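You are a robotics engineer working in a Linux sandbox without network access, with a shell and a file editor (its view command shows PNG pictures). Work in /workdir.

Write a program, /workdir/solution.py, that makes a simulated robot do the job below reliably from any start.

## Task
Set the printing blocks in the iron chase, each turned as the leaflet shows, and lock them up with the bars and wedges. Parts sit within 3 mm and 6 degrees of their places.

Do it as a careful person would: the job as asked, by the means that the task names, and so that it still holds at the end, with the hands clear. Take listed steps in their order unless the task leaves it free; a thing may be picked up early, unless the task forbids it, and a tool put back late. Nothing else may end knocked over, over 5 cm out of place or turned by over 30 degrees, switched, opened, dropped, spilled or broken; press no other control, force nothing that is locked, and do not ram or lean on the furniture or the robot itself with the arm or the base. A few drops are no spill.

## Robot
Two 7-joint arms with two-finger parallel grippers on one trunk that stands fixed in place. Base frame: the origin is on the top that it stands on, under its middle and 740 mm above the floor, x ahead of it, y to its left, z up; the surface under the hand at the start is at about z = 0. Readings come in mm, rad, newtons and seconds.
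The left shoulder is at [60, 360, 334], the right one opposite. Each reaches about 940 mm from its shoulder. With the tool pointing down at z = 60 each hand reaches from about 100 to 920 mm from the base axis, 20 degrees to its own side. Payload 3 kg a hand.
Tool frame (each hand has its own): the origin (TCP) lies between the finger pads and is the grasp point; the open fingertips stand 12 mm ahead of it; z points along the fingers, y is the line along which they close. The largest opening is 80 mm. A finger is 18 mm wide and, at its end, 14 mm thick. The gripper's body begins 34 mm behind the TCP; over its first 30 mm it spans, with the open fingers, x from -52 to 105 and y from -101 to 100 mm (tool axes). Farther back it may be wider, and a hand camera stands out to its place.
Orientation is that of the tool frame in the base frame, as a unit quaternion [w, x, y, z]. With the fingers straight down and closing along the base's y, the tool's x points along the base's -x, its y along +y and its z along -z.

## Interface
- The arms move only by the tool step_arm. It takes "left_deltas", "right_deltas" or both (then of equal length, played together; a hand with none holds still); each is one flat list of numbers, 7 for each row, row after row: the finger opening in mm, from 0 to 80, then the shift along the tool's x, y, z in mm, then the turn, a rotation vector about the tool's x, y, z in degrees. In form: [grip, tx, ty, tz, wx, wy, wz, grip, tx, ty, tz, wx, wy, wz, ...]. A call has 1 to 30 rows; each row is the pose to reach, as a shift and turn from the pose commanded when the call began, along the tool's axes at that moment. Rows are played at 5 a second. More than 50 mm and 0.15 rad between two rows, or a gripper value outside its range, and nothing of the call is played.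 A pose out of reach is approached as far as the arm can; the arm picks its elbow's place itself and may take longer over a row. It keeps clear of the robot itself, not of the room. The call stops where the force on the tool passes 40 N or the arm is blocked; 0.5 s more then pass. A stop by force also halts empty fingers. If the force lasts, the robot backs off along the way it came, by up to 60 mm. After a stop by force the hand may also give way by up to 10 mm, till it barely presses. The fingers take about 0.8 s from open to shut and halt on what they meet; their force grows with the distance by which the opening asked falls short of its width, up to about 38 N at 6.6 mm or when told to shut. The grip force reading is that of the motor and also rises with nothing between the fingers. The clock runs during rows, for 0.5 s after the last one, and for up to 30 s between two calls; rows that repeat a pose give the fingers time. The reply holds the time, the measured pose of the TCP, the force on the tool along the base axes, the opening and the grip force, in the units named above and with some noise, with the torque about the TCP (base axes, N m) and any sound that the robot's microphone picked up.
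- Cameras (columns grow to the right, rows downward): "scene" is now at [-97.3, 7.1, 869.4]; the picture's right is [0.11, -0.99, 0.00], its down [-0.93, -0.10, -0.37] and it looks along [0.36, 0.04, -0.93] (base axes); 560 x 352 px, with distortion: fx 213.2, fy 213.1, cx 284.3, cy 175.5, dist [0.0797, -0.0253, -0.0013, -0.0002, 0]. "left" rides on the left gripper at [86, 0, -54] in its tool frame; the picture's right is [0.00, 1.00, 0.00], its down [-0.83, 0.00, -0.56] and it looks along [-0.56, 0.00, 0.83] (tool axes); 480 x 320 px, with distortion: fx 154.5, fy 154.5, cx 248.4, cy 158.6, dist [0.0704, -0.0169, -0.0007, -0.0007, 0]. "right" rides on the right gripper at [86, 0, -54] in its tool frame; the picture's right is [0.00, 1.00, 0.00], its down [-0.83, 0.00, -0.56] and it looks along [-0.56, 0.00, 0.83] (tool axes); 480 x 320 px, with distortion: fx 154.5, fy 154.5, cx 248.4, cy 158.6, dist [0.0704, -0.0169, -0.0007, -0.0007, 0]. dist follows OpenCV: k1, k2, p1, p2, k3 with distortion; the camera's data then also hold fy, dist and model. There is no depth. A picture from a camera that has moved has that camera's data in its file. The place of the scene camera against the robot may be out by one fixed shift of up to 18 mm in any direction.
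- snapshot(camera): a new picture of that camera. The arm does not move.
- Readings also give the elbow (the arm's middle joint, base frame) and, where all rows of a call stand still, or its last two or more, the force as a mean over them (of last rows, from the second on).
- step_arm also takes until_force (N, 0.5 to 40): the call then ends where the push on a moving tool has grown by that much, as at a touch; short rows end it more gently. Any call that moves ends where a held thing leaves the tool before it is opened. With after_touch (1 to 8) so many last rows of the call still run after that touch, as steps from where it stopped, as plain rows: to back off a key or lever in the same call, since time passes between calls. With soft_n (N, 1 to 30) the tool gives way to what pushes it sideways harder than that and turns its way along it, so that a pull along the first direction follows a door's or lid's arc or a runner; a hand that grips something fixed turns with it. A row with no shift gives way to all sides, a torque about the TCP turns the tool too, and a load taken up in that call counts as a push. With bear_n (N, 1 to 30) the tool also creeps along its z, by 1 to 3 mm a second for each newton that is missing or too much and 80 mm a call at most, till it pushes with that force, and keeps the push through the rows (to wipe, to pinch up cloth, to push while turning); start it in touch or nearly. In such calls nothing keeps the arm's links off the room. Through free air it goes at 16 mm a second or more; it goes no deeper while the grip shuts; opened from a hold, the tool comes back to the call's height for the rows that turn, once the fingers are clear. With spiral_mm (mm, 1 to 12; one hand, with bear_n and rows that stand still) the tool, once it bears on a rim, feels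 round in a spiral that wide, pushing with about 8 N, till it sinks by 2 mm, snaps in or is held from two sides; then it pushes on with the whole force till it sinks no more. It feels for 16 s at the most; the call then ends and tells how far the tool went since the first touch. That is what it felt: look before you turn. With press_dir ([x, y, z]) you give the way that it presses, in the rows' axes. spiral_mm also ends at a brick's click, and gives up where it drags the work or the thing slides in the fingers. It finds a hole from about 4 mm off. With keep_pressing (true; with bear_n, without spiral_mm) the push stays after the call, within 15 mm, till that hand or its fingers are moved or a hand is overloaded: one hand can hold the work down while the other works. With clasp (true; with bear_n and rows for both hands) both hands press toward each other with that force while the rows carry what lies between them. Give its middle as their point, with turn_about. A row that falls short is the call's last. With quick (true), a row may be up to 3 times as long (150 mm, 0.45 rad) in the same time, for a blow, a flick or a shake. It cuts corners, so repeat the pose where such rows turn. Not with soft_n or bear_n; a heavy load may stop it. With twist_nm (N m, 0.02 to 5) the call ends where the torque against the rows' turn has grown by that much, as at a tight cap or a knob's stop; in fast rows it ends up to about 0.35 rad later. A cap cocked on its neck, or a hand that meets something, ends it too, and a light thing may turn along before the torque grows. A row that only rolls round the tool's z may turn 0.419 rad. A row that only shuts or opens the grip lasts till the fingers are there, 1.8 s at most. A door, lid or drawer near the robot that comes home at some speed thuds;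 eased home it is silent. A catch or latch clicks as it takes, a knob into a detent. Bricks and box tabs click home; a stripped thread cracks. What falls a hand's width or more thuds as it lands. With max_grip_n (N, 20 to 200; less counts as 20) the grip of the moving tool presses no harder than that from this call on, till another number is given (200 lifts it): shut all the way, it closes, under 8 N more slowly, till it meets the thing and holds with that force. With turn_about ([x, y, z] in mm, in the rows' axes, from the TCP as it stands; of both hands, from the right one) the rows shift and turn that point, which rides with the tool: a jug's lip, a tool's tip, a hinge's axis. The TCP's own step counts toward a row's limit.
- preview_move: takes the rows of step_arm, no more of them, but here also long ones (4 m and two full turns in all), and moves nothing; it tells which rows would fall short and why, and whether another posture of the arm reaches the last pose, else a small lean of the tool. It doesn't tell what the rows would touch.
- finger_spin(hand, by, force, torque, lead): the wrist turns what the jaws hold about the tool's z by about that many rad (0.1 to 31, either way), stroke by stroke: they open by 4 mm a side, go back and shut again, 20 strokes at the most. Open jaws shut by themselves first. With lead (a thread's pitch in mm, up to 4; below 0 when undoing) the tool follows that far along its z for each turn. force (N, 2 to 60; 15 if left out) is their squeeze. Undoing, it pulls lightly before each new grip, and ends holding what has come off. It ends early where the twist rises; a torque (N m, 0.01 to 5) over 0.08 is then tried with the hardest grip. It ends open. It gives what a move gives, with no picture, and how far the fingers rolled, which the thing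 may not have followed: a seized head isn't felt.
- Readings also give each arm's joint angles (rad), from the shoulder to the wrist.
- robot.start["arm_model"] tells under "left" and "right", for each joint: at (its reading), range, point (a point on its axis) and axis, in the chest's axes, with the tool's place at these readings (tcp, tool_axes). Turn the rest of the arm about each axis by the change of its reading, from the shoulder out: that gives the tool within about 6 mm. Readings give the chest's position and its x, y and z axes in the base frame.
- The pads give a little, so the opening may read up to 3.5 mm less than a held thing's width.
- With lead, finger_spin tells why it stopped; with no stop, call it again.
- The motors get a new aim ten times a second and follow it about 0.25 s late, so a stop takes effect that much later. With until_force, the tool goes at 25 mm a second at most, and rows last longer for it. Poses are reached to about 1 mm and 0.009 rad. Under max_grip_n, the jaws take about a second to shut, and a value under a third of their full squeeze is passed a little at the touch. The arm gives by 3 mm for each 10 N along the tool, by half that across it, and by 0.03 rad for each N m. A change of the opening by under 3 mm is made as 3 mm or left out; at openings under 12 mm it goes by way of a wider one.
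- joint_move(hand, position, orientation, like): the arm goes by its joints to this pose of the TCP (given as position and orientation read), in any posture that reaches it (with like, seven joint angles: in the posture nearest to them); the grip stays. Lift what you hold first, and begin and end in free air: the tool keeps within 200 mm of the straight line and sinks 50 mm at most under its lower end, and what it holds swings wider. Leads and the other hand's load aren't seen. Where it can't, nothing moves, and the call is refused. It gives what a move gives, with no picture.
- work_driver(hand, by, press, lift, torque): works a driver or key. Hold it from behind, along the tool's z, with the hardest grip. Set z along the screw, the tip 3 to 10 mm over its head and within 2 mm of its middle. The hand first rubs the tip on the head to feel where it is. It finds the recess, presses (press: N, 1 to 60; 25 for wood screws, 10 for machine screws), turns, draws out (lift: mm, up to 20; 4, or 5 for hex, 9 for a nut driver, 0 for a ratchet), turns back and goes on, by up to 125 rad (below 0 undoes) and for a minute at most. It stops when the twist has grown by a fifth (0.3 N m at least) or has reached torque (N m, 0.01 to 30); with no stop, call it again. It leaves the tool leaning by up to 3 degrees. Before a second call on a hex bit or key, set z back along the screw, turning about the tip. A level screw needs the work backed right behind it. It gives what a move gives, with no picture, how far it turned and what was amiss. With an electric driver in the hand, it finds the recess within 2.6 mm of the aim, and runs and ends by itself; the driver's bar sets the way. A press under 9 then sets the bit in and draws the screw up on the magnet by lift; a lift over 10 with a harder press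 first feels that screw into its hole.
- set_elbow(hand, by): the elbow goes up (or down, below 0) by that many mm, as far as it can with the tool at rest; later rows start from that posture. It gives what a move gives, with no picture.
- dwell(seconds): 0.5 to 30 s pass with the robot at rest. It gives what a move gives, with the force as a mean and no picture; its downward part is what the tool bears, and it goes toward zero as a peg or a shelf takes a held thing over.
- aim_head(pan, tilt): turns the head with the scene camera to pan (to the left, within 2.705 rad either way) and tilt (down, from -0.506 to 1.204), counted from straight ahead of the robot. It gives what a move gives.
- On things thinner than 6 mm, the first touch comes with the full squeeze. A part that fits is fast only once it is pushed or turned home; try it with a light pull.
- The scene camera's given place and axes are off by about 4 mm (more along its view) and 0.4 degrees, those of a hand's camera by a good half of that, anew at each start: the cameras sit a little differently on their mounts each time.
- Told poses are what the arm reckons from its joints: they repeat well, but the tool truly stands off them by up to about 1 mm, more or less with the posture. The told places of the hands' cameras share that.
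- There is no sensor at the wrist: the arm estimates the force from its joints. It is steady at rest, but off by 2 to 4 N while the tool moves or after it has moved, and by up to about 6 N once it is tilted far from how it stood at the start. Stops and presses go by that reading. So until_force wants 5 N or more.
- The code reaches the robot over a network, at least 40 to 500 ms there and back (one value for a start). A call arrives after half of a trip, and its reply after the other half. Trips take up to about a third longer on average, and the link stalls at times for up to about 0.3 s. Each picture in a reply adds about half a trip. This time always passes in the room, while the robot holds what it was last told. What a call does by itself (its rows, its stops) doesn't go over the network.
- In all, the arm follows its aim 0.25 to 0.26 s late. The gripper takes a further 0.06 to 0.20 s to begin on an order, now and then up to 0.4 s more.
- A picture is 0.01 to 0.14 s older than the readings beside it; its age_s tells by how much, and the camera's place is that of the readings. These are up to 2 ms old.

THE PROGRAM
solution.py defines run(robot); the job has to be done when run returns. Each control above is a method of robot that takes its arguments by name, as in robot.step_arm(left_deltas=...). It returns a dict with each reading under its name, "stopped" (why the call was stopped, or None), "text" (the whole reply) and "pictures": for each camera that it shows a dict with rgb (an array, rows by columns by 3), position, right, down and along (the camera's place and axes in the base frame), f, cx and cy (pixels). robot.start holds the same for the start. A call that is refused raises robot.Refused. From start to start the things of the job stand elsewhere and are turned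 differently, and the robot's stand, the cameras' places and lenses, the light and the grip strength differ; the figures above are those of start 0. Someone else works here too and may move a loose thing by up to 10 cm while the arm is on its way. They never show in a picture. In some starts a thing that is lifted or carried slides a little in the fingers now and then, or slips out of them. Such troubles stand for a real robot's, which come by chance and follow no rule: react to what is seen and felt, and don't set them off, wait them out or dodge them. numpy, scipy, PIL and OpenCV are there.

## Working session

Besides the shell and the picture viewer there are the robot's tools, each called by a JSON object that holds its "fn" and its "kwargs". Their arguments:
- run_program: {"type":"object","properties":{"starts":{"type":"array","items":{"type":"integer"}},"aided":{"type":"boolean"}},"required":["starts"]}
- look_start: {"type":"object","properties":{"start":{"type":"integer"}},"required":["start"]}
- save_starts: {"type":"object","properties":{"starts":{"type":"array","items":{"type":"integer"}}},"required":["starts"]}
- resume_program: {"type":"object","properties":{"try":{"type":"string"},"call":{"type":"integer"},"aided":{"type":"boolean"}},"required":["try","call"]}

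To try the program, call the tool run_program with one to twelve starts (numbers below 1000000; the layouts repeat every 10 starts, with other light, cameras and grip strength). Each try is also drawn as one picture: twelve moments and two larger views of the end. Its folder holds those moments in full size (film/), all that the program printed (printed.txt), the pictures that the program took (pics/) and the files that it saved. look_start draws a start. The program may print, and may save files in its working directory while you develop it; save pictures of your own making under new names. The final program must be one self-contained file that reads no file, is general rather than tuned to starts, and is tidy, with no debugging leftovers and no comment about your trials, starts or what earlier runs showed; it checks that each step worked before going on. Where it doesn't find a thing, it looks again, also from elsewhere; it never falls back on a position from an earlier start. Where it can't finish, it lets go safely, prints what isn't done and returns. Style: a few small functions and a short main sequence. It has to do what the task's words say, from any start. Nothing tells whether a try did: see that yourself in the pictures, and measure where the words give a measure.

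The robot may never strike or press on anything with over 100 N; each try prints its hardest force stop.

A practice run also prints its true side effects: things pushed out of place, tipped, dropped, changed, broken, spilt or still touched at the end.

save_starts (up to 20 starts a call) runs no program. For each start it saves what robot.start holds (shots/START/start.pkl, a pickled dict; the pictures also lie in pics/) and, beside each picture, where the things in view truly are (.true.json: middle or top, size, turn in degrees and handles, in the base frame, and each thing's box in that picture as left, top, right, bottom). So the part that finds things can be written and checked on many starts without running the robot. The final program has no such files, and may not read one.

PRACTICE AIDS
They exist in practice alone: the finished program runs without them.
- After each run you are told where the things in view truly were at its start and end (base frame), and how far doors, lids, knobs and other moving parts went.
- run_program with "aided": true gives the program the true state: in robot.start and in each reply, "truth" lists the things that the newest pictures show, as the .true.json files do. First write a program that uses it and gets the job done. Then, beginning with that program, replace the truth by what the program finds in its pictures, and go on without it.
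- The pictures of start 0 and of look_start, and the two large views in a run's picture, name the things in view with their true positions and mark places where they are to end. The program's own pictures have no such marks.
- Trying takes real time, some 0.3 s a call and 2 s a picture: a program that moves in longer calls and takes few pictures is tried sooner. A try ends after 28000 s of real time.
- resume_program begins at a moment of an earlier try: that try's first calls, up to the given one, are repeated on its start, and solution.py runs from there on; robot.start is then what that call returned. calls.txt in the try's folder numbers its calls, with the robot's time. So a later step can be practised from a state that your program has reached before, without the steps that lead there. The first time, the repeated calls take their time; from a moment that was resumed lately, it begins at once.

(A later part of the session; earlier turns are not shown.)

```bash
cd /workdir; cat dev/p3_arm.py dev/p4_cell.py
```

```text
# ---------------------------------------------------------------- arms

def balls(radius, *axes):
    points = grid(*axes)
    return np.c_[points, np.full(len(points), radius)]


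# The gripper's body, its rear box and its camera as balls (x, y, z, radius) in the tool's frame.
GRIPPER = np.vstack([balls(26, [0], np.linspace(-82, 82, 7), [-54]), balls(38, [0], np.linspace(-70, 70, 5), [-82]),
                     balls(21, [-38], [-18, 0, 18], [-52, -72]),
                     [[86, 0, -54, 26], [62, 0, -88, 20], [40, 0, -112, 22], [0, 0, -125, 62]]])


def finger_balls(opening):
    one = np.vstack([balls(4, [-6, 0, 6], [4, 12], [9, 3, -3]), balls(9, [-3, 3], [13], [-11]),
                     balls(11, [-2, 2], [17], [-24])]) + [0, opening / 2, 0, 0]
    return np.vstack([one, one * [1, -1, 1, 1]])


def load_balls(part, held):
    """Balls along the lower edges of a part that is held at this pose in the tool's frame."""
    x, y, z = part.half - 2
    ring = balls(4, np.linspace(-x, x, 2 + int(x / 7)), np.linspace(-y, y, 2 + int(y / 7)), [-z])
    return np.c_[apply(held, ring[:, :3]), ring[:, 3]]


class Chain:
    """One arm's kinematics and its links as balls."""

    def __init__(self, model, chest):
        self.zero = np.array(model["at"])
        self.low, self.high = np.array(model["range"]).T
        self.point, self.axis = np.array(model["point"]) + chest, np.array(model["axis"])
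        self.axis /= np.linalg.norm(self.axis, axis=1, keepdims=True)
        self.tool = frame(*(np.array(model["tcp"]) + chest))
        self.tool[:3, :3] = Rotation.from_matrix(np.transpose(model["tool_axes"])).as_matrix()
        self.shoulder, self.mirror = self.point[0], np.sign(self.axis[0, 2])
        shoulder, _, upper, elbow, wrist, _, flange = self.point
        fore = self.axis[4] * np.sign(self.axis[4] @ (elbow - wrist))
        plate = self.axis[5] * self.mirror
        links = [(0, shoulder + s * self.axis[1], 62) for s in (-70, 0, 70)]
        links += [(1, shoulder + t * (upper - shoulder), 66) for t in (.25, .5, .75)]
        links += [(2, elbow + s * self.axis[3], 62) for s in (-55, 0, 55)]
        links += [(4, wrist + s * fore, 62) for s in (300, 220)] + [(4, wrist + 140 * fore + 50 * plate, 56)]
        links += [(4, wrist + s * fore + 80 * plate, 48) for s in (70, 0)] + [(5, wrist, 58)]
        links += [(5, flange - s * self.tool[:3, 2], 52) for s in (60, 110)]
        self.link, self.centre, self.radius = map(np.array, zip(*links))

    def frames(self, q):
        """For a stack of postures, how each link has moved."""
        out = np.tile(np.eye(4), (len(q), 7, 1, 1))
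        turns = Rotation.from_rotvec(((q - self.zero)[..., None] * self.axis).reshape(-1, 3))
        out[..., :3, :3] = turns.as_matrix().reshape(-1, 7, 3, 3)
        out[..., :3, 3] = self.point - (out[..., :3, :3] @ self.point[..., None])[..., 0]
        for j in range(1, 7):
            out[:, j] = out[:, j - 1] @ out[:, j]
        return out

    def forward(self, q):
        return self.frames(np.atleast_2d(q))[:, 6] @ self.tool

    def balls(self, q, extra):
        """The centres and radii of the links' balls, then of the gripper's and the extra ones."""
        frames, hand = self.frames(q), np.vstack([GRIPPER, extra])
        links = apply(frames[:, self.link], self.centre[:, None])[:, :, 0]
        return (np.concatenate([links, apply(frames[:, 6] @ self.tool, hand[:, :3])], 1),
                np.r_[self.radius, hand[:, 3]])

    def solve(self, goal, q, rounds=25):
        """Postures for the goal from these first guesses, and which of them reach it."""
        for _ in range(rounds):
            frames = self.frames(q)
            tool = frames[:, 6] @ self.tool
            axes = (frames[..., :3, :3] @ self.axis[..., None])[..., 0]
            lever = tool[:, None, :3, 3] - apply(frames, self.point[:, None])[:, :, 0]
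            jacobian = np.concatenate([np.cross(axes, lever) / 300, axes], 2)
            turn = Rotation.from_matrix(goal[..., :3, :3] @ np.swapaxes(tool[:, :3, :3], 1, 2)).as_rotvec()
            miss = np.c_[(goal[..., :3, 3] - tool[:, :3, 3]) / 300, turn]
            if np.abs(miss).max() < 1e-4:
                break
            square = np.swapaxes(jacobian, 1, 2) @ jacobian + 5e-4 * np.eye(6)
            step = (jacobian @ np.linalg.solve(square, miss[..., None]))[..., 0]
            step /= np.maximum(1, np.abs(step).max(1, keepdims=True) / .5)
            q = np.clip(q + step, self.low + .07, self.high - .07)
        return q, np.linalg.norm(miss, axis=1) < 2e-3

    def guesses(self, goal):
        away = goal[:3, 3] - self.shoulder
        azimuth = np.arctan2(away[1], away[0])
        roll = (self.mirror * (azimuth - np.arctan2(-goal[0, 1], goal[1, 1])) + .8 + np.pi) % (2 * np.pi) - np.pi - .8
        return np.array([[self.mirror * azimuth - swing, .2, swing, 2.3, twist, .7, roll + whole]
                         for swing, twist, whole in product((0, -.8, .8), (0, -1, 1), (0, -2 * np.pi * np.sign(roll)))])

    def strain(self, q):
        """How far postures are from an easy one: elbow up, wrist straight, joints off their ends."""
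        room = np.minimum(q - self.low, self.high - q)
        return np.abs(q[:, 2]) * .5 + np.abs(q[:, 4]) + 6 * np.maximum(.25 - room, 0).sum(1)

    def parked(self, facing):
        """The posture with the hand high and ahead, and the shoulder's narrow side turned to a point."""
        away = facing[:2] - self.shoulder[:2]
        turn = self.mirror * ((np.arctan2(away[1], away[0]) + np.pi / 2) % np.pi - np.pi / 2)
        return np.array([turn, -.12, -turn, 1.85, 0, 1.34, 0])


def robot_boxes():
    """The camera post, its head facing ahead, and the feet of both arms."""
    boxes = [Box(frame(z=22), (96, 96, 46)), Box(frame(z=65), (140, 74, 44)), Box(frame(-20, 0, 92), (220, 58, 28)),
             Box(frame(-92, 0, 485, pitch=-11.3), (74, 34, 790)), Box(frame(-130, 0, 870), (140, 120, 100))]
    for y in (360, -360):
        boxes += [Box(frame(0, y, 10), (190, 192, 20)), Box(frame(-10, y, 55), (150, 150, 110)),
                  Fence(frame(60, y, 80), (194, 194, 160))]
        boxes += [Box(frame(60, y, z, turn), (2 * r, .83 * r, height))
                  for z, height, r in ((30, 60, 76), (150, 300, 62)) for turn in (0, 45, 90, 135)]
    return boxes


def room(centres, radii, boxes):
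    """For each set of balls, the least gap to the table and the boxes."""
    gaps = [(centres[..., 2] - radii).min(1)]
    low, high = centres.min(0) - radii[:, None], centres.max(0) + radii[:, None]
    for box in boxes:
        reach = np.abs(box.pose[:3, :3]) @ box.half + 30
        near = ((low < box.pose[:3, 3] + reach) & (high > box.pose[:3, 3] - reach)).all(1)
        if near.any():
            gaps.append((box.distance(centres[:, near]) - radii[near]).min(1))
    return np.min(gaps, 0)


def clearance(chain, q, extra, boxes, other):
    """The least gap for each posture: to the table, the boxes, the other arm's balls and the arm itself."""
    centres, radii = chain.balls(q, extra)
    gaps = [room(centres[:, 6:], radii[6:], boxes)]
    for (a, ra), (b, rb) in (((centres[:, 3:], radii[3:]), other),
                             ((centres[:, 12:], radii[12:]), (centres[:, :6], radii[:6]))):
        square = (a * a).sum(-1)[..., None] + (b * b).sum(-1)[:, None] - 2 * a @ np.swapaxes(b, 1, 2)
        gaps.append((np.sqrt(np.maximum(square, 0)) - ra[:, None] - rb).min((1, 2)))
    return np.min(gaps, 0)


class Arm:
    """One arm's readings and moves."""

    def __init__(self, robot, hand, readings):
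        self.robot, self.hand, self.readings = robot, hand, readings
        self.chain = Chain(readings["arm_model"][hand], np.array(readings["chest position"]))
        self.grip, self.mount, self.chase, self.held = 80, np.eye(4), None, None

    def read(self, name):
        return np.array(self.readings[f"{self.hand}_{name}"])

    def pose(self):
        pose = frame(*self.read("position"))
        pose[:3, :3] = Rotation.from_quat(self.read("orientation"), scalar_first=True).as_matrix()
        return pose

    def view(self):
        picture = self.robot.snapshot(camera=self.hand)["pictures"][self.hand]
        return View(picture, self.pose(), self.read("opening"), self.mount)

    def holds(self, part):
        return abs(self.read("opening") - SIZES[part.kind][1] + .5) < 3.5

    def note(self, reply):
        """Takes in a reply; False if its call was stopped."""
        self.readings.update(reply)
        if self.held and not self.holds(self.held):
            part, self.held = self.held, None
            raise Lost(part, "slipped out of the fingers")
        return not reply["stopped"]

    def rows(self, poses):
        rows = [np.r_[self.grip, np.r_[difference(self.pose(), pose)]] for pose in poses]
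        return {f"{self.hand}_deltas": np.ravel(rows).tolist()}

    def play(self, poses, **options):
        return self.note(self.robot.step_arm(**self.rows(poses), **options))

    def move(self, *goals, speed=80, **options):
        """Moves in straight lines through the goals; False if it is stopped or falls short."""
        poses, last = [], self.pose()
        for goal in goals:
            shift, turn = difference(last, goal)
            count = int(max(np.linalg.norm(shift) * 5 / speed, np.linalg.norm(turn) / 7)) + 1
            for share in np.arange(1, count + 1) / count:
                step = frame(*shift * share)
                step[:3, :3] = Rotation.from_rotvec(turn * share, degrees=True).as_matrix()
                poses.append(last @ step)
            last = goal
        parts = np.array_split(poses, (len(poses) + 29) // 30)
        return all(self.play(some, **options) for some in parts) and close(self.pose(), last, 6, 3)

    def set_grip(self, opening):
        if opening != self.grip:
            self.grip = opening
            self.play([self.pose()] * 2)

    def swing(self, q):
        """Goes by the joints to this posture. Close to the robot's body that is refused: there it goes in steps."""
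        start = self.read("joint angles")
        for share in (1, .8, .5):
            like = start + share * (q - start)
            goal = self.chain.forward(like)[0]
            turn = Rotation.from_matrix(goal[:3, :3]).as_quat(scalar_first=True)
            with suppress(self.robot.Refused):
                self.note(self.robot.joint_move(hand=self.hand, position=goal[:3, 3].tolist(),
                                                orientation=turn.tolist(), like=like.tolist()))
                arrived = close(self.pose(), goal, 6, 3)
                if share == 1 or not arrived:
                    return arrived
                break
        poses = self.chain.forward(np.linspace(self.read("joint angles"), q, 8)[1:])
        with suppress(self.robot.Refused):
            return "fall short" not in self.robot.preview_move(**self.rows(poses))["text"] and self.move(*poses)
        return False


def find_route(chain, start, goal, gap):
    """Postures to go through so that straight joint moves keep clear; gap(postures) tells how clear."""
    nodes = np.array([start, goal])
    for spread in (0, 6, 25, 70, 140):
        if spread:
            share = RNG.choice([0, 0, .25, .5, .75, 1, 1], 50)[:, None]
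            between = start + share * (goal - start)
            shifts = frame(*RNG.normal(0, spread, (2, 50)), RNG.uniform(0, 50 + 2 * spread, 50))
            poses = shifts @ chain.forward(between)
            vias, _ = chain.solve(poses, between, 8)
            nodes = np.vstack([nodes, vias[gap(vias) > 15]])
        room = np.minimum(gap(nodes), 12)
        tools = chain.forward(nodes)[:, :3, 3]
        span = np.linalg.norm(tools[:, None] - tools, axis=2) + 120 * np.linalg.norm(nodes[:, None] - nodes, axis=2)
        cost, checked = span + 150, set()
        for _ in range(80):
            before = dijkstra(cost, indices=0, return_predecessors=True)[1]
            if before[1] < 0:
                break
            route = [1]
            while route[0]:
                route.insert(0, before[route[0]])
            for a, b in set(zip(route, route[1:])) - checked:
                share = np.linspace(0, 1, int(span[a, b] / 15) + 3)
                need = np.minimum(room[a] + .1 * span[a, b] * share, room[b] + .1 * span[a, b] * (1 - share))
                if (gap(nodes[a] + share[:, None] * (nodes[b] - nodes[a])) < np.minimum(need, 12) - 2).any():
                    cost[a, b] = cost[b, a] = 0
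                    break
                checked.add((a, b))
            else:
                return nodes[route[1:]]
    return None


# ---------------------------------------------------------------- the workplace

HOVER = 50
NO_BALLS = np.zeros((0, 4))


def above(tool, mm=HOVER):
    """The pose, so many mm higher, from which the tool goes along its fingers to this one."""
    return tool @ frame(z=mm / tool[2, 2])


class Cell:
    """What is known of the workplace, and moves that keep clear of it."""

    def __init__(self, robot):
        self.robot, self.readings = robot, dict(robot.start)
        self.arms = [Arm(robot, hand, self.readings) for hand in ("left", "right")]
        self.chase, self.loose, self.laid, self.rim, self.failed = frame(300), [], [], [], []
        self.fixed = robot_boxes() + [Box(frame(800, 0, 500), (100, 3000, 1000))]
        self.leaflets = [Box(frame(620, 0, 135), (280, 1600, 270))]

    def other(self, arm):
        return self.arms[arm is self.arms[0]]

    def boxes(self, but=None):
        return self.fixed + self.leaflets + self.rim + [part for part in self.loose + self.laid if part is not but]

    def gap(self, arm, extra, boxes, rest):
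        other = self.other(arm).chain.balls(rest[None], finger_balls(80))
        return lambda q: clearance(arm.chain, q, extra, boxes, other)

    def posture(self, arm, poses, extra, boxes, margin=2.5, guess=None):
        """The easiest posture at the first pose from which the arm gets clear through them all, or None."""
        poses, hand = np.array(poses), np.vstack([GRIPPER, extra])
        tried = any(arm is failed and close(pose, poses[0], 8, 8) for failed, pose in self.failed)
        if tried or room(apply(poses, hand[:, :3]), hand[:, 3], boxes).min() < min(margin, 2.5):
            return None
        gap = self.gap(arm, extra, boxes, self.other(arm).chain.parked(poses[0][:3, 3]))
        q, good = arm.chain.solve(poses[0], arm.chain.guesses(poses[0]) if guess is None else guess[None])
        first = q = q[good]
        for pose in poses:
            if len(q):
                q, good = arm.chain.solve(pose, q, 8)
                good &= gap(q) > margin
                first, q = first[good], q[good]
        return first[arm.chain.strain(first).argmin()] if len(q) else None

    def awkwardness(self, arm, q):
        """How strained a posture is, and how close it comes to the robot's body."""
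        rest = self.other(arm).chain.parked(arm.chain.forward(q)[0, :3, 3])
        gap = self.gap(arm, NO_BALLS, self.fixed, rest)(q[None])[0]
        return arm.chain.strain(q[None])[0] + max(30 - gap, 0) / 8

    def swing(self, arm, q, load=NO_BALLS):
        """Takes one arm to a posture, above all that may lie on the table."""
        if np.abs(q - arm.read("joint angles")).max() < .02:
            return
        boxes = self.boxes() + [Box(frame(300, 0, 17), (900, 1800, 34))]
        extra = np.vstack([finger_balls(arm.read("opening")), load])
        gap = self.gap(arm, extra, boxes, self.other(arm).read("joint angles"))
        for _ in range(2):
            route = find_route(arm.chain, arm.read("joint angles"), q, gap)
            if route is not None and all(arm.swing(via) for via in route):
                return
        self.failed.append((arm, arm.chain.forward(q)[0]))
        raise Trouble(f"the {arm.hand} arm finds no way")

    def travel(self, arm, q, load=NO_BALLS):
        """Takes this arm to a posture, with the other one parked out of its way."""
        other = self.other(arm)
        now, rest = other.read("joint angles"), other.chain.parked(arm.chain.forward(q)[0, :3, 3])
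        at_rest = np.abs(now - rest)[[1, 3]].max() < .1
        in_way = np.abs(now - rest).max() > .1 and self.gap(arm, NO_BALLS, [], now)(q[None]) < 45
        if in_way or not at_rest:
            if np.linalg.norm(arm.pose()[:2, 3] - other.chain.shoulder[:2]) < 280:
                aside = frame(320, .25 * arm.chain.shoulder[1], 120) @ DOWN
                self.swing(arm, self.posture(arm, [aside], NO_BALLS, []), load)
            self.swing(other, rest)
        self.swing(arm, q, load)

    def view_from(self, pose):
        """A view with a hand at this pose, or None if no arm gets there."""
        for arm in self.arms[::1 if pose[1, 3] > -100 else -1]:
            q = self.posture(arm, [pose], finger_balls(80), self.boxes())
            if q is not None:
                with suppress(Trouble):
                    self.travel(arm, q)
                    return arm.view()
        return None

    def overview(self, y, tilt, turn=0):
        return self.view_from(frame(340, y, 330, turn, tilt) @ DOWN)

    def in_chase(self, pose, margin=0):
        return Box(self.chase, (*2 * INNER, 200)).distance(pose[:3, 3]) < margin

    def missing(self):
        return Counter(part.kind for part in PLACES) - Counter(part.kind for part in self.loose + self.laid)

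    def take_in(self, view):
        """Brings the loose parts up to date from a view."""
        middle = np.clip(view.eye[1], self.chase[1, 3] - 200, self.chase[1, 3] + 200)
        kinds = {part.kind for part in self.loose} | set(self.missing())
        found = find_parts(view, kinds, (280, middle), (360, 400), self.fixed + self.leaflets + self.rim + self.laid)
        for part in found:
            if self.in_chase(part.pose):
                part.pose = fit(view, part.kind, raised(part.pose, FLOOR), self.boxes(), (5, 5, 0, 3, 0, 0))[0]
        self.loose = best_apart(found + [part for part in self.loose if not gone(view, part, found, self.boxes(part))])

    def search(self, y):
        """Looks from one place after another, from near this y on, till no part is missing."""
        spots = [(self.chase[1, 3] + side, tilt, turn) for turn in (0, 35, -35)
                 for side in (0, 350, -350, 180, -180, 470, -470) for tilt in (34, 5)]
        for spot in sorted(spots, key=lambda spot: abs(spot[0] - y) + 20 * abs(spot[2])):
            if not self.missing():
                return
            view = self.overview(*spot)
            if view:
                self.take_in(view)


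def gone(view, part, found, boxes):
    """Whether a view shows bare table where a part was, or the part is among the ones found."""
    top = apply(part.pose, grid([-.6, 0, .6], [-.3, .3], [1]) * part.half)
    if view.sees(top, boxes + [other for other in found if other.distance(part.pose[:3, 3]) > 0]).all():
        return measure(view, part.kind, part.pose, boxes, (6, 6, 0, 5, 0, 0)).rating < .7
    return False


def find_the_chase(cell):
    for y, tilt in product((0, 180, -180), (34, 20)):
        view = cell.overview(y, tilt)
        chase, rating = find_chase(view) if view else (None, 0)
        if rating > .27:
            return chase
    raise Trouble("the chase is not to be seen")


def calibrate_arm(cell, arm):
    """Rolls the hand above the chase to learn how its camera sits and where the chase is for this arm."""
    away = cell.chase[:2, 3] - arm.chain.shoulder[:2]
    for shift in np.outer([0, 30, 60, -40, 90], away / np.linalg.norm(away)):
        poses = frame(*cell.chase[:2, 3] + shift, 115, np.arange(0, 360, 30)) @ DOWN
        q = next((q for q in (cell.posture(arm, [pose], finger_balls(80), cell.boxes()) for pose in poses) if q is not None), None)
        if q is None:
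            continue
        views = []
        for q[6] in np.arange(-2, 2) * np.pi / 2:
            cell.travel(arm, q)
            views.append(arm.view())
        mount, chase, rating = calibrate(views, cell.chase)
        if rating > .38:
            arm.mount, arm.chase, cell.chase = mount, chase, chase
            return
    raise Trouble(f"the {arm.hand} camera does not show the chase clearly")


def survey(cell):
    """Finds the chase, the leaflets and all parts, and calibrates both hand cameras."""
    for arm in cell.arms:
        arm.move(raised(arm.pose(), max(400 - arm.pose()[2, 3], 1)), speed=200)
    cell.readings.update(cell.robot.aim_head(pan=0, tilt=1.1))
    cell.chase = find_the_chase(cell)
    cell.fixed.append(Box(cell.chase @ frame(0, 760, 500), (2000, 100, 1000)))
    for arm in cell.arms:
        calibrate_arm(cell, arm)
    for side, (dx, dy) in product((-1, 1), np.eye(2)):
        middle, thick = side * (INNER + OUTER) / 2, OUTER - INNER
        size = (*np.where([dx, dy], thick, 2 * OUTER), RIM)
        cell.rim.append(Box(cell.chase @ frame(dx * middle[0], dy * middle[1], RIM / 2), size))
    spots = [(cell.chase[1, 3] + side, tilt) for side in (-350, 0, 350) for tilt in (34, 0)]
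    views = [view for view in (cell.overview(*spot) for spot in spots) if view]
    leaflets = [find_leaflet([view for view in views if view.axes[2, 0] > .3], *size) for size in LEAFLETS]
    if min(rating for _, rating in leaflets) > .2:
        cell.leaflets = [box for box, _ in leaflets]
    for view in views:
        cell.take_in(view)
    cell.search(cell.chase[1, 3])
```

```bash
cd /workdir; cat dev/p5_plans.py dev/log.py dev/build.sh dev/ed.py dev/show.sh dev/views.py
```

```text
# ---------------------------------------------------------------- plans

TIP, TILTS = 12, (0, 15, -15, 30, 45, -30, 53, 58)
DEPTHS = {"wedge": 10, **dict.fromkeys(BARS, 7), **dict.fromkeys(BLOCKS, 13)}
BAR_HOLDS = {"short bar": (0, -45, 45), "long bar": (-28, 28, -80, 80)}

# An arm takes a part with the tool at grip (in the part's frame) to the goal pose, in these postures above both.
Carry = namedtuple("Carry", "arm part grip goal start end")
# An arm draws a part over the table: pinched, or with shut fingertips on its top if the opening is 0.
Drag = namedtuple("Drag", "arm part grip opening goal start")


def goal_for(arm, part, place):
    return Part(place.kind, arm.chase @ place.pose).nearest_alike(part.pose)


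def belongs(cell, part, place):
    return part.kind == place.kind and close(part.pose, goal_for(cell, part, place), 32, 15)


def unfilled(cell, kinds):
    return [place for place in PLACES
            if place.kind in kinds and not any(belongs(cell, part, place) for part in cell.laid)]


def grips(kind, tilts, holds=None, every=90):
    """Poses of the tool, in a part's frame, that hold it by its upper part."""
    shifts, turns = (BAR_HOLDS[kind][:holds], (0, 180)) if kind in BARS else ([0], range(0, 360, every))
    for tilt, shift, turn in product(tilts, shifts, turns):
        (_, width, height), lean = SIZES[kind], np.sin(np.radians(tilt))
        tip = frame(shift + .22 * width * lean, 0, height / 2 - DEPTHS[kind] + 5 * abs(lean), pitch=tilt)
        yield frame(yaw=turn) @ tip @ DOWN @ frame(z=-TIP)


def touch(kind, x=0, turn=0, tilt=0):
    """The pose of the tool, in a part's frame, with the shut fingertips (or their low edge) on its top."""
    return frame(x, 0, SIZES[kind][2] / 2, turn, tilt) @ DOWN @ frame(7 * np.sign(tilt), 0, -TIP)


def open_for(part, grip):
    return round(2 * np.abs(grip[:3, 1]) @ part.half) + 12


def reach(cell, arm, part, tool, opening, onward=(), **options):
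    """The posture above a part from which the tool gets to this pose at it and to the onward ones; or None."""
    poses = [above(tool), above(tool, 20), tool, *onward]
    return cell.posture(arm, poses, finger_balls(opening), cell.boxes(part), **options)


def homeward(kind):
    """Along which of the chase's axes a part is pushed against its neighbours."""
    return np.array({"wedge": (0, 0), "long bar": (1, 0)}.get(kind, (1, 1)))


def landings(cell, arm, place, grip):
    """Poses for a part beside its place that leave room for the fingers, each with the posture above it."""
    for pose in place.poses_alike():
        closing = np.round(np.abs((pose @ grip)[:2, 1]))
        if place.kind == "wedge" and closing @ np.abs(place.pose[:2, 0]) > .5:
            continue
        short_of = homeward(place.kind) * np.where(closing, 18.5, 6)
        over_rim = max(RIM + 1.3 + TIP - (pose @ grip)[2, 3], 0)
        goal = arm.chase @ frame(*-short_of, over_rim) @ pose
        tools = [above(goal @ grip), raised(arm.chase @ pose @ grip, TIP), goal @ grip]
        end = cell.posture(arm, tools, NO_BALLS, cell.boxes())
        if end is not None:
            yield goal, end


def carries_to(cell, place, part, pose):
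    """The ways to take a part, were it at this pose, straight to its place."""
    for arm, grip in product(cell.arms, grips(part.kind, [0], 1)):
        start = reach(cell, arm, part, pose @ grip, open_for(part, grip))
        if start is not None:
            yield from (Carry(arm, part, grip, goal, start, end) for goal, end in landings(cell, arm, place, grip))


def effort(cell, carry):
    """How awkward a carry is: strained postures, much turning, little room for the fingers."""
    fingers = finger_balls(open_for(carry.part, carry.grip))
    centres = apply(carry.part.pose @ carry.grip, fingers[:, :3])
    tight = max(15 - min(box.distance(centres).min() - 4 for box in cell.boxes(carry.part)), 0)
    awkward = cell.awkwardness(carry.arm, carry.start) + cell.awkwardness(carry.arm, carry.end)
    return awkward + .1 * np.abs(carry.end - carry.start).sum() + .15 * tight


def leeway(cell, part, pose):
    """How far a part at this pose is from the chase and from all else."""
    outline = apply(pose, grid(np.linspace(-1, 1, 11), [-1, 0, 1], [0]) * part.half)
    boxes = [box for box in cell.boxes(part) if not isinstance(box, Fence)] + [Box(cell.chase, (*2 * OUTER, 60))]
    return min(box.distance(outline).min() for box in boxes)


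def crowds(part, other):
    """Whether a part lies so near another that it may be in the way of a leaning hand."""
    return part.distance(other.pose[:3, 3]) < 150


def pick_ups(cell, part, pose):
    """The arms, grips and postures above it with which a part at this pose can be picked up."""
    for grip, arm in product(grips(part.kind, TILTS), cell.arms):
        start = reach(cell, arm, part, pose @ grip, open_for(part, grip))
        if start is not None:
            yield arm, grip, start


def handovers(cell, part, shunned):
    """Free spots on the table from which a part can be taken to a place of its kind, nearest ones first."""
    place = next((place for place in unfilled(cell, [part.kind]) + PLACES if place.kind == part.kind))
    spots = grid(np.arange(130, 480, 35), cell.chase[1, 3] + np.arange(-420, 421, 35))
    for x, y in sorted(spots, key=lambda spot: np.linalg.norm(spot - part.pose[:2, 3])):
        for pose in frame(x, y, part.half[2], np.array([0, 90])):
            around = [frame(dx, dy) @ pose for dx, dy in ((-25, -25), (-25, 25), (15, 0))]
            if leeway(cell, part, pose) > 25 and not any(crowds(Part(part.kind, pose), other) for other in shunned):
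                if all(any(carries_to(cell, place, part, near)) for near in around):
                    yield pose


def ferries(cell, part, shunned=()):
    """The ways to take a part to a spot from which it can be taken to its place, away from the shunned parts."""
    options = list(pick_ups(cell, part, part.pose))
    options.sort(key=lambda way: cell.awkwardness(way[0], way[2]) + 3 * way[1][2, 2])
    turns = (0, 180) if part.kind in BARS else (0, 90, 180, 270)
    for some in filter(None, (options[:2], options[2:])):
        for spot in handovers(cell, part, shunned):
            for (arm, grip, start), turn in product(some, turns):
                goal = spot @ frame(yaw=turn)
                end = reach(cell, arm, part, goal @ grip, open_for(part, grip), margin=5)
                if end is not None and cell.awkwardness(arm, end) < 3:
                    yield Carry(arm, part, grip, goal, start, end)


def pinches(part):
    """Shallow grips at any angle to a part's sides, each with its opening."""
    return [(raised(grip, 4), open_for(part, grip)) for grip in grips(part.kind, TILTS, every=10)]


def touches(part):
    """Poses of the shut fingertips on a part's top, each with the opening 0."""
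    ways = product(TILTS, BAR_HOLDS.get(part.kind, [0]), range(0, 360, 10))
    return [(touch(part.kind, x, turn, tilt), 0) for tilt, x, turn in ways]


def drags(cell, part, holds):
    """The ways to draw a part that can't be picked up, by one of these holds, to where it can."""
    margin, ways = min(leeway(cell, part, part.pose) - 1, 5), []
    for mm, angle in product((40, 70, 110), np.radians(np.arange(0, 360, 30))):
        way = np.linspace(part.pose, frame(mm * np.cos(angle), mm * np.sin(angle)) @ part.pose, 7)
        if all(leeway(cell, part, pose) > margin for pose in way[1:]) and leeway(cell, part, way[-1]) > 15:
            if any(cell.awkwardness(arm, start) < 2.5 for arm, _, start in pick_ups(cell, part, way[-1])):
                ways.append(way)
    for grip, opening in holds:
        starts = [(arm, reach(cell, arm, part, part.pose @ grip, opening)) for arm in cell.arms]
        starts = [(arm, start) for arm, start in starts if start is not None]
        for (arm, start), way in product(sorted(starts, key=lambda one: cell.awkwardness(*one)), ways):
            onward = [*way[2::2] @ grip, above(way[-1] @ grip)]
            if reach(cell, arm, part, part.pose @ grip, opening, onward, guess=start) is not None:
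                yield Drag(arm, part, grip, opening, way[-1], start)


def steps(cell, place):
    """The ways to get a loose part to this place or at least nearer to it, best ones first."""
    strays = [part for part in cell.loose if cell.in_chase(part.pose, 25)]
    parts = strays or [part for part in cell.loose if part.kind == place.kind]
    direct = [way for part in parts if part.kind == place.kind for way in carries_to(cell, place, part, part.pose)]
    yield from sorted(direct, key=lambda carry: effort(cell, carry))
    for part in parts:
        yield from ferries(cell, part)
    for part in parts:
        yield from drags(cell, part, pinches(part))
    for part, other in product(parts, cell.loose):
        if other is not part and crowds(other, part):
            yield from ferries(cell, other, parts)
    for part in parts:
        yield from drags(cell, part, touches(part))


import pickle
np.set_printoptions(precision=1, suppress=True, linewidth=170)
def log(*a, on=True):
    if on: print(*a)
COUNT = [0]
def debug_view(arm, name, part, grip, view=None):
    if part.kind in BLOCKS: return
    view = view or arm.view(); COUNT[0] += 1
    pickle.dump(dict(picture=view.lens, tool=view.tool, opening=arm.read("opening"), mount=arm.mount, chase=arm.chase, kind=part.kind, pose=part.pose.copy(), grip=grip, hand=arm.hand),
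                open(f"view_{COUNT[0]:02d}_{name}_{part.kind.replace(' ', '_')}.pkl", "wb"))

import copy, glob
_fill = fill
def fill(cell, place):
    state = {k: v for k, v in vars(cell).items() if k not in ('robot', 'arms', 'readings', 'failed')}
    state['armstate'] = [(a.grip, a.mount, a.chase) for a in cell.arms]
    def plain(o):
        if isinstance(o, Part): return ('Part', o.kind, o.pose, o.rating)
        if isinstance(o, Box): return ('Box', o.pose, o.half * 2)
        return [plain(x) for x in o] if isinstance(o, list) else o
    pickle.dump(({k: plain(v) for k, v in state.items()}, {k: v for k, v in cell.readings.items() if k not in ('pictures', 'truth')}), open('state_%07.1f_%02d.pkl' % (cell.readings['time'], len(cell.laid)), 'wb'))
    return _fill(cell, place)
cd /workdir/dev; cat p1_geometry.py p2_vision.py p3_arm.py p4_cell.py p5_plans.py p6_job.py "$@" > ../solution.py; python -m py_compile ../solution.py && wc -l ../solution.py
def sub(f,a,b):
    f='/workdir/dev/'+f; s=open(f).read(); assert s.count(a)==1,(f,a,s.count(a)); open(f,'w').write(s.replace(a,b))
def between(f,a,b,new):
    f='/workdir/dev/'+f; s=open(f).read(); i=s.index(a); j=s.index(b,i) if b else len(s); open(f,'w').write(s[:i]+new+s[j:])
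# brief log of a run: troubles and the non-block part
for d in "$@"; do echo "== $d"; grep -n -B${B:-3} "Trying\|Not done" /workdir/runs/$d/printed.txt | cut -c1-125 | tr -s ' ' | head -${N:-40}; done
import sys, pickle, glob, numpy as np, cv2
sys.path.insert(0,'/workdir')
from solution import *
def load(f):
    d=pickle.load(open(f,'rb')); d['view']=View(d['picture'],d['tool'],d['opening'],d['mount']); return d
def draw_box(img,view,kind,pose,s,col):
    eye=apply(inv(pose),[view.eye])[0]
    for a,b in box_edges(kind,eye):
        p=view.pixels(apply(pose,np.linspace(a,b,20)))
        cv2.polylines(img,[np.int32((p+.5)*s*16)],False,col,1,cv2.LINE_AA,4)
def tile(d,s=1.3,over=True):
    img=cv2.resize(d['picture']['rgb'][...,::-1].copy(),None,fx=s,fy=s,interpolation=cv2.INTER_CUBIC)
    if over:
        pose=d['pose'] if d['grip'] is None else d['tool']@inv(d['grip'])
        draw_box(img,d['view'],d['kind'],pose,s,(0,255,0))
    return img
if __name__=='__main__':
    run=sys.argv[1]; ims=[]
    for n in sys.argv[2:]:
        f=glob.glob(f'/workdir/runs/{run}/view_{int(n):02d}_*')[0]
        im=tile(load(f)); cv2.putText(im,f.split('/')[-1][5:-4],(5,15),0,.5,(0,255,255),1); ims.append(im)
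    if len(ims)%2: ims.append(0*ims[0])
    cv2.imwrite('/workdir/v/views.png',np.vstack([np.hstack(ims[i:i+2]) for i in range(0,len(ims),2)]))
```

```bash
cd /workdir; ls runs/022_start1 | head -30; head -5 runs/022_start1/calls.txt | cut -c1-250; for s in 1 3 4 7; do echo == $s; grep -n -i "force\|stop" runs/022_start$s/calls.txt | grep -v "until_force" | head -5 | cut -c1-200; done
```

```text
calls.txt
film
film.png
pics
printed.txt
solution.py
state_00078.5_00.pkl
state_00168.1_01.pkl
state_00209.4_02.pkl
state_00251.8_03.pkl
state_00315.4_04.pkl
state_00356.1_05.pkl
state_00396.4_06.pkl
state_00481.3_07.pkl
state_00548.3_08.pkl
state_00588.4_09.pkl
state_00627.0_10.pkl
state_00671.1_11.pkl
state_00758.4_11.pkl
state_00771.8_12.pkl
state_00956.6_13.pkl
state_01054.3_14.pkl
state_01131.1_15.pkl
state_01172.8_16.pkl
view_01_look_short_bar.pkl
view_02_held_short_bar.pkl
view_03_look_short_bar.pkl
view_04_look_short_bar.pkl
view_05_look_short_bar.pkl
view_06_look_short_bar.pkl
1 1.3 s step_arm
2 3.1 s step_arm
3 4.7 s aim_head
4 7.6 s joint_move
5 9.2 s joint_move
== 1
== 3
== 4
== 7
```

```bash
cd /workdir; cut -c1-130 runs/022_start1/printed.txt | tr -s ' ' | head -230
```

```text
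Carry right leaf [176.7 245.6] -> [130. 159.5 14. ] tilt 15 t 78.5
 look leaf [ 0.3 0.9 -0.5] rating 1.26
 lower [ 0. -0.5 -0.2 0. -0.3 -0.1] None
 grip 44.4 26.5
 lower [-0.2 -0.3 -0.3 0.1 -0.4 -0.1] None
Carry right leaf [130. 159.5] -> [353.6 171.4 20. ] tilt 0 t 131.8
 look leaf [ 1.2 1.2 -0. ] rating 1.36
 lower [ 0.1 0.1 -0.4 0. 0.2 0.1] None
 grip 44.2 26.8
 lower [-0. -1.8 -0.4 0. 0.2 0. ] None
 look leaf [ 2.5 -0.7 -0.3] rating 1.35
 off [-16. -6.7 -0.3]
 bear [-0.1 -0.2 0. 0. 0.2 0.2] None [-1.1 -1.8 6.7]
 draw [1.5 1.4 0. 0. 0. 0. ] None [-6.4 -5.5 7.5]
 look leaf [-0.8 -1. -0. ] rating 1.33
 home [-0.1 -0.4 -0.1]
Carry right petal [289.7 314.7] -> [353.5 126.4 20. ] tilt 0 t 168.1
 look petal [ 1. 0.4 -0.4] rating 1.40
 lower [ 0.6 -0.4 -0.2 -0. 0.5 0.2] None
 grip 44.2 26.5
 lower [-0.2 -0.4 -0.4 -0.3 0.2 0.2] None
 look petal [-1.1 -0.2 -0.4] rating 1.41
 off [17.4 5.8 -0.4]
 bear [-0.4 -0.8 -0.1 0.1 -0.2 -0.2] None [-0.8 -2.1 4.2]
 draw [1.3 0.8 0.2 0. 0. 0.4] None [-5. -6.1 8.8]
 look petal [1.6 0.7 0.5] rating 1.42
 home [ 0.3 -0.2 0.2]
Carry left petal [ 340.4 -120.8] -> [365.6 68.8 20. ] tilt 0 t 209.4
 look petal [-0.5 0.1 0.8] rating 1.39
 lower [-0.3 0.4 0. 0.4 -0.3 0.1] None
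 grip 44.4 26.7
 lower [ 0.2 -0.5 -0.6 0.3 -0.3 0. ] None
 look petal [-0.4 1.1 -0. ] rating 1.37
 off [-18.9 7.1 -0. ]
 bear [-0. -0.4 -0.3 0.1 -0.1 -0. ] None [-3.4 5.1 7.8]
 draw [ 1.9 -3.1 -0.3 0.1 0. 0.2] None [-8.2 -4.8 9.2]
 look petal [0.5 0.7 0.1] rating 1.37
 home [-0.5 0.4 -0.2]
Carry left leaf [ 37.6 -212.6] -> [ 130. -155.5 14. ] tilt 30 t 251.8
 look leaf [-1. 0.8 -0.2] rating 1.34
 lower [-0.3 -0.8 0.5 -0.3 0.2 0.2] None
 grip 44.4 27.0
 lower [ 0. 0.5 -0.1 0. -0.2 0. ] None
Carry left leaf [ 130. -155.5] -> [353.1 36.3 20. ] tilt 0 t 277.9
 look leaf [-0.2 1.2 -0.1] rating 1.34
 lower [ 0.7 0.4 -0.1 0. 0.3 0.1] None
 grip 44.4 26.6
 lower [-0.5 -0.9 -0.6 -0.1 -0.2 0.2] None
 look leaf [-1. -0.8 0.3] rating 1.34
 off [-19.5 -6.8 0.3]
 bear [-0.3 -0.7 -0.3 -0. 0. -0.2] None [-2.5 3.8 7.8]
 draw [-1.7 -0.3 -0.4 0.4 -0.2 0.2] None [-7.1 -0.3 7.4]
 look leaf [-1.7 -1.2 0.1] rating 1.34
 home [-0. -0.8 -0. ]
Carry right ring [445.5 251.8] -> [308.6 171.5 20. ] tilt 0 t 315.4
 look ring [-0.7 0.7 0.1] rating 1.41
 lower [ 0.1 0.1 -0.3 -0. -0.2 0.1] None
 grip 44.4 27.0
 lower [ 0.1 0.4 -0.6 0.2 -0.2 0. ] None
 look ring [-0.3 -0.2 -1.1] rating 1.40
 off [-6.3 18.3 -1.1]
 bear [-0.8 -0.5 -0. 0.1 -0.1 -0. ] None [-1.3 -1.1 5.7]
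 draw [ 0.7 1.1 -0.1 -0. 0. -0.1] None [-3.6 -4.5 7.1]
 look ring [-2. 1.4 0.3] rating 1.41
 home [-0.6 0.4 0.4]
Carry left petal [ 259.5 -225.2] -> [320.6 113.8 20. ] tilt 0 t 356.1
 look petal [-0.5 -0.5 0.2] rating 1.41
 lower [ 0. -0.1 0.1 0. 0.2 0.4] None
 grip 44.4 26.3
 lower [-0.2 0.4 0.1 0.1 0. -0.3] None
 look petal [-0.6 -0. 0.4] rating 1.37
 off [17.9 -6. 0.4]
 bear [ 0.2 -0.2 -0.4 0. 0. 0.1] None [-1.3 1.8 3.9]
 draw [ 0.9 -0.6 -0.3 0.1 0. -0.1] None [-7.2 -0.5 6.2]
 look petal [ 1.1 -1.5 -0.6] rating 1.39
 home [-0.4 -0.2 -0.5]
Carry left petal [173.9 469.9] -> [305. 369.5 14. ] tilt 45 t 396.4
 look petal [-0.1 -0.1 0.5] rating 1.37
 lower [ 0.6 -0.2 0.9 -0. 0.1 -0. ] None
 grip 44.5 26.7
 lower [-0.2 0.5 -0.3 -0.1 0. 0.1] None
Carry right petal [305. 369.5] -> [308.4 81.5 20. ] tilt 0 t 423.5
 look petal [-1.7 0.8 -0.7] rating 1.39
 lower [ 0.3 -0.8 -0.1 -0.1 -0.1 0.3] None
 grip 44.2 26.9
 lower [ 0.1 -0.3 -0.3 0. 0.3 -0.1] None
 look petal [ 0.8 -0.6 -0.5] rating 1.42
 off [-17.7 -6.6 -0.5]
 bear [-0.1 -0.3 0. 0. 0.2 0.3] None [-2.5 -2. 5.1]
 draw [ 1.1 0.9 0. -0.1 0.1 -0.1] stopped in row 7 [-1.7 -0.4 2.3]
 look petal [-5.7 -1.6 -0.5] rating 1.37
 off [-4.4 -0.6 -0.4]
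 bear [-0.8 -0. -0. -0. 0. -0. ] None [-2.3 -2.2 7.8]
 draw [ 1.6 2.2 0.1 0. 0.2 -0.2] None [-7.7 -6.8 9.6]
 look petal [-0.2 -1. -0.3] rating 1.43
 home [-0.2 -0.5 -0.1]
Carry left ring [ 147.6 -244.5] -> [ 165. -190.5 14. ] tilt 30 t 481.3
 look ring [-0.5 -0.7 -0.5] rating 1.34
 lower [ 0.2 0.1 -0. -0.1 -0.2 0.1] None
 grip 44.4 26.7
 lower [ 0. -0.3 -0.5 -0. -0. -0.1] None
Carry left ring [ 165. -190.5] -> [308.1 36.3 20. ] tilt 0 t 509.7
 look ring [0.1 0.7 1.2] rating 1.39
 lower [-0.1 -0.5 0.4 -0.1 -0.1 0.1] None
 grip 44.5 27.4
 lower [ 0.1 0.1 0.2 0.2 -0.3 -0.2] None
 look ring [-0.7 -0.4 0.6] rating 1.40
 off [-19.2 -6.4 0.6]
 bear [ 0.7 0.4 -0.3 0. -0.2 -0.2] None [-3.2 4. 8.7]
 draw [-2. -1.5 -0.3 0. -0.2 -0.2] None [-6.4 -2.2 8.7]
 look ring [-0.9 -0.7 -0.6] rating 1.40
 home [-0.2 -0.5 -0.4]
Carry right wave [453.6 114.1] -> [276.1 159. 20. ] tilt 0 t 548.3
 look wave [-0.2 0.6 -0.1] rating 1.41
 lower [-0. 0.3 -0.4 -0.2 0.1 -0. ] None
 grip 44.4 26.5
 lower [-0.4 0.5 -0.1 -0.5 0.1 0.3] None
 look wave [ 0.1 0.1 -0.4] rating 1.40
 off [ -5.9 -18.4 -0.4]
 bear [-0.3 -0.2 -0.2 -0.3 0. -0.1] None [-2.4 -0.9 6.9]
 draw [ 1.6 -0.6 -0.1 0.1 -0. 0.3] None [-5.8 -5.7 7.7]
 look wave [-1.5 -1.8 0.1] rating 1.40
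 home [-1. -0.3 -0.3]
Carry right wave [462.2 10.5] -> [263.5 126.6 20. ] tilt 0 t 588.4
 look wave [-0.3 0.6 0.2] rating 1.42
 lower [ 1.2 0.4 0.1 -0. -0.1 0. ] None
 grip 44.4 26.6
 lower [-0.3 -0.1 -0.3 -0. 0. -0.1] None
 look wave [ 0.2 -0.7 -0.2] rating 1.40
 off [-18.3 -6.7 -0.2]
 bear [ 0.2 0. -0.1 0. 0. 0.1] None [-0.8 -0.7 6.5]
 draw [ 0.7 1.1 -0.2 -0.1 0.1 -0.3] None [-5.4 -6. 7.3]
 look wave [-2.2 -1.9 -0.1] rating 1.41
 home [-1.2 -0.4 0.2]
Carry left wave [ 367.1 -320.1] -> [275.6 68.8 20. ] tilt 0 t 627.0
 look wave [-0.5 0. -0.1] rating 1.41
 lower [ 0.7 -0. -0.5 0. 0.2 -0.1] None
 grip 44.2 26.9
 lower [-0.7 0.5 -0.6 0. -0.5 0.2] stopped in row 4
 look wave [ 1.6 0.3 -0.5] rating 1.39
 off [ -4.4 -18.2 -0.5]
 bear [-0. 0.2 -0.2 -0. -0.1 -0.1] None [-1.8 3.5 10. ]
 draw [ 1.6 -1.8 -0.3 0.2 0. 0.1] None [-7.9 -0.4 9.8]
 look wave [-1.2 -1.6 -0.1] rating 1.39
 home [-0.7 -1.3 -0.3]
Carry left wave [306.7 468.4] -> [305. 369.5 14. ] tilt 30 t 671.1
 look wave [ 1.2 -0.5 0.8] rating 1.40
 lower [ 0.4 -0.6 -0.5 -0. -0.1 0.1] None
 grip 44.4 26.3
 lower [ 0.4 -0.5 -0.5 -0.2 0. 0.2] None
Carry right wave [305. 369.5] -> [263.4 36.6 20. ] tilt 0 t 698.0
 look wave [-0.3 0.1 -0.3] rating 1.37
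 lower [ 0.1 0.4 -0.5 -0. -0.2 0.1] None
 grip 44.2 27.3
 lower [-0.5 -0.1 -0.5 0.1 -0.1 0.2] None
 look wave [ 0.3 0.1 -0.9] rating 1.39
 off [-18.2 -5.9 -0.9]
 bear [ 0.1 -0.7 0.2 0.1 -0.1 -0.2] None [-0.1 -1.3 6.4]
 draw [ 0.6 1.4 -0.2 -0.2 0.2 0.2] None [-3.6 -2.4 6.6]
 look wave [-1.7 -1.9 0.4] rating 1.41
 home [-1. -0.4 0.1]
inspect leaf [ 0. 0. -0.] 0.00 [ 0. 0. -0.] 0.00
inspect petal [ 0.4 -0.1 0.3] 1.39 [-0.3 0.2 -0. ] 1.42
inspect petal [-0.3 0.3 0.2] 1.41 [-0.4 -0.3 0.4] 1.42
inspect leaf [-0.7 -1.1 -0.4] 1.31 [-0.2 -1.3 -0.3] 1.34
inspect ring [-0.1 0.8 0.8] 1.39 [ 0. 0. -0.] 0.00
inspect petal [-0.1 -0.9 0.4] 1.38 [ 0.1 0. -0.1] 1.43
inspect petal [-0.8 -0.6 0.3] 1.38 [-0.2 -0.5 -0. ] 1.43
inspect ring [-0.5 -0.6 -0.3] 1.37 [-0.1 -0.7 0.1] 1.41
inspect wave [-1.4 -0.2 -0.1] 1.39 [ 0. 0. -0.] 0.00
inspect wave [-1.9 -0.3 0.1] 1.40 [-1.1 -0.2 0.1] 1.37
inspect wave [-1. -0.3 -0. ] 1.41 [-0.5 -0.3 0.1] 1.39
inspect wave [-1.6 -0.4 -0.1] 1.41 [-1.2 -0.4 0.1] 1.40
 look leaf [-0.1 -0.2 0. ] rating 1.33
 off [-0.1 -0.6 -0.1]
 bear [ 0.2 -0.5 -0.1 0.1 -0.1 -0. ] None [-1.2 -1.9 6.6]
 draw [ 1.4 1.1 0.1 -0. 0. -0. ] stopped in row 3 [-0.3 -0.3 4.4]
 look leaf [-1.7 -1.9 -0.2] rating 1.36
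 home [-0.6 -1.1 -0.2]
Carry right short bar [ 473.5 -112.1] -> [320.8 -5.6 19.3] tilt 0 t 771.8
 look short bar [ 3.3 0.5 -0. ] rating 2.03
 lower [-0.2 -0. -0.1 -0. 0. -0.2] None
 grip 13.3 27.2
 lower [ 0.5 0.3 0.2 0.2 -0.3 0.2] None
 look short bar [-2.6 0.3 -0. ] rating 2.53
 off [ -8.6 -18.2 -0. ]
 bear [ 0.4 -0. -0.3 0. 0. 0. ] None [-2.5 -0.9 7.5]
 shove [19.6 7.6 -0.2 -0.2 0.2 0.3] stopped in row 3 [-0.8 1.6 -0.1]
 look short bar [-8.5 1.7 0.2] rating 2.58
 off [ -8.5 -18. 0.2]
 bear [-0.4 -0.1 -0.2 0. -0.2 0.1] None [-2.9 -1.7 9.1]
 shove [18.6 7. -0.1 0. 0.2 0. ] stopped in row 3 [-2.2 -0.8 3. ]
 look short bar [-8.6 0.5 0.3] rating 2.55
 off [ -8.6 -18.2 0.3]
 bear [ 0.5 -0.4 -0.2 0.2 0.1 -0.3] None [-2.3 -2.1 9.8]
 shove [18.6 7.2 -0.3 0.2 0.2 -0.8] stopped in row 4 [-0.1 -0.1 0.8]
 look short bar [-8.3 0.9 0.4] rating 2.43
Trying again: the short bar does not go home.
 look short bar [ 0. -0.3 -0. ] rating 2.45
 off [ -8.3 -18. 0.4]
 bear [-0.1 0.1 -0.2 -0. 0. -0.4] None [-1.2 -1.8 7.1]
 shove [15.7 5.7 -0.1 0.2 -0. -0.3] stopped in row 4 [-1.2 -0.4 5.4]
 look short bar [-7.9 0.8 0.7] rating 2.43
 off [ -7.9 -15. 0.7]
 bear [-0. 0.1 -0.2 -0.3 -0. -0.1] None [-2.2 -0.7 6.8]
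 shove [15.1 6. -0.3 -0.2 0.1 -0.6] stopped in row 3 [-0.4 0. 0.7]
 look short bar [-7.9 -0.6 0.8] rating 2.32
 off [ -7.9 -15.7 0.8]
 bear [ 0.1 -0.6 -0.2 0.2 0.1 -0.3] None [-0.8 -1.1 6.2]
 shove [12.6 5.3 -0.2 -0. -0.2 -0.8] stopped in row 4 [-1.2 -1. 4.6]
 look short bar [-7.8 1. 0.7] rating 2.34
Trying again: the short bar does not go home.
 look short bar [ 0.1 -0.1 0.1] rating 2.27
 off [ -7.7 -11.7 0.8]
 bear [-0. -0.3 -0.3 -0. 0. -0.2] None [-2. -2.5 8.1]
 shove [12.4 5.5 -0.1 -0.1 0.2 -0.9] stopped in row 3 [-1.8 -0.5 3.4]
 look short bar [-7.9 0.9 0.6] rating 2.31
 off [ -7.9 -11.5 0.6]
 bear [-0.4 0.4 -0.2 0.2 0. 0.1] None [-1.2 -1.1 6.1]
 shove [11.4 5.9 -0.4 0.2 -0.1 -0.4] stopped in row 4 [-0.6 0.1 3.2]
 look short bar [-7.5 1.4 0.6] rating 2.32
 off [ -7.5 -10. 0.6]
 bear [ 0.1 -0.2 -0.2 -0.2 -0.1 -0.3] None [ 0.2 -1.9 5.8]
 shove [10.7 6.2 -0.2 -0.4 0.2 -0.5] stopped in row 3 [-0.6 -1.1 1. ]
 look short bar [-7.6 0.7 0.6] rating 2.37
Trying again: the short bar does not go home.
 look short bar [0. 0.1 0. ] rating 2.27
 off [-7.6 -9.9 0.7]
 bear [-0.1 0.1 -0.1 -0.2 -0.2 0.2] None [-2.7 -1.6 10.3]
 shove [ 9.9 5.2 -0.2 -0.2 -0.1 -0.4] stopped in row 4 [-2.8 -0.8 6.1]
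```

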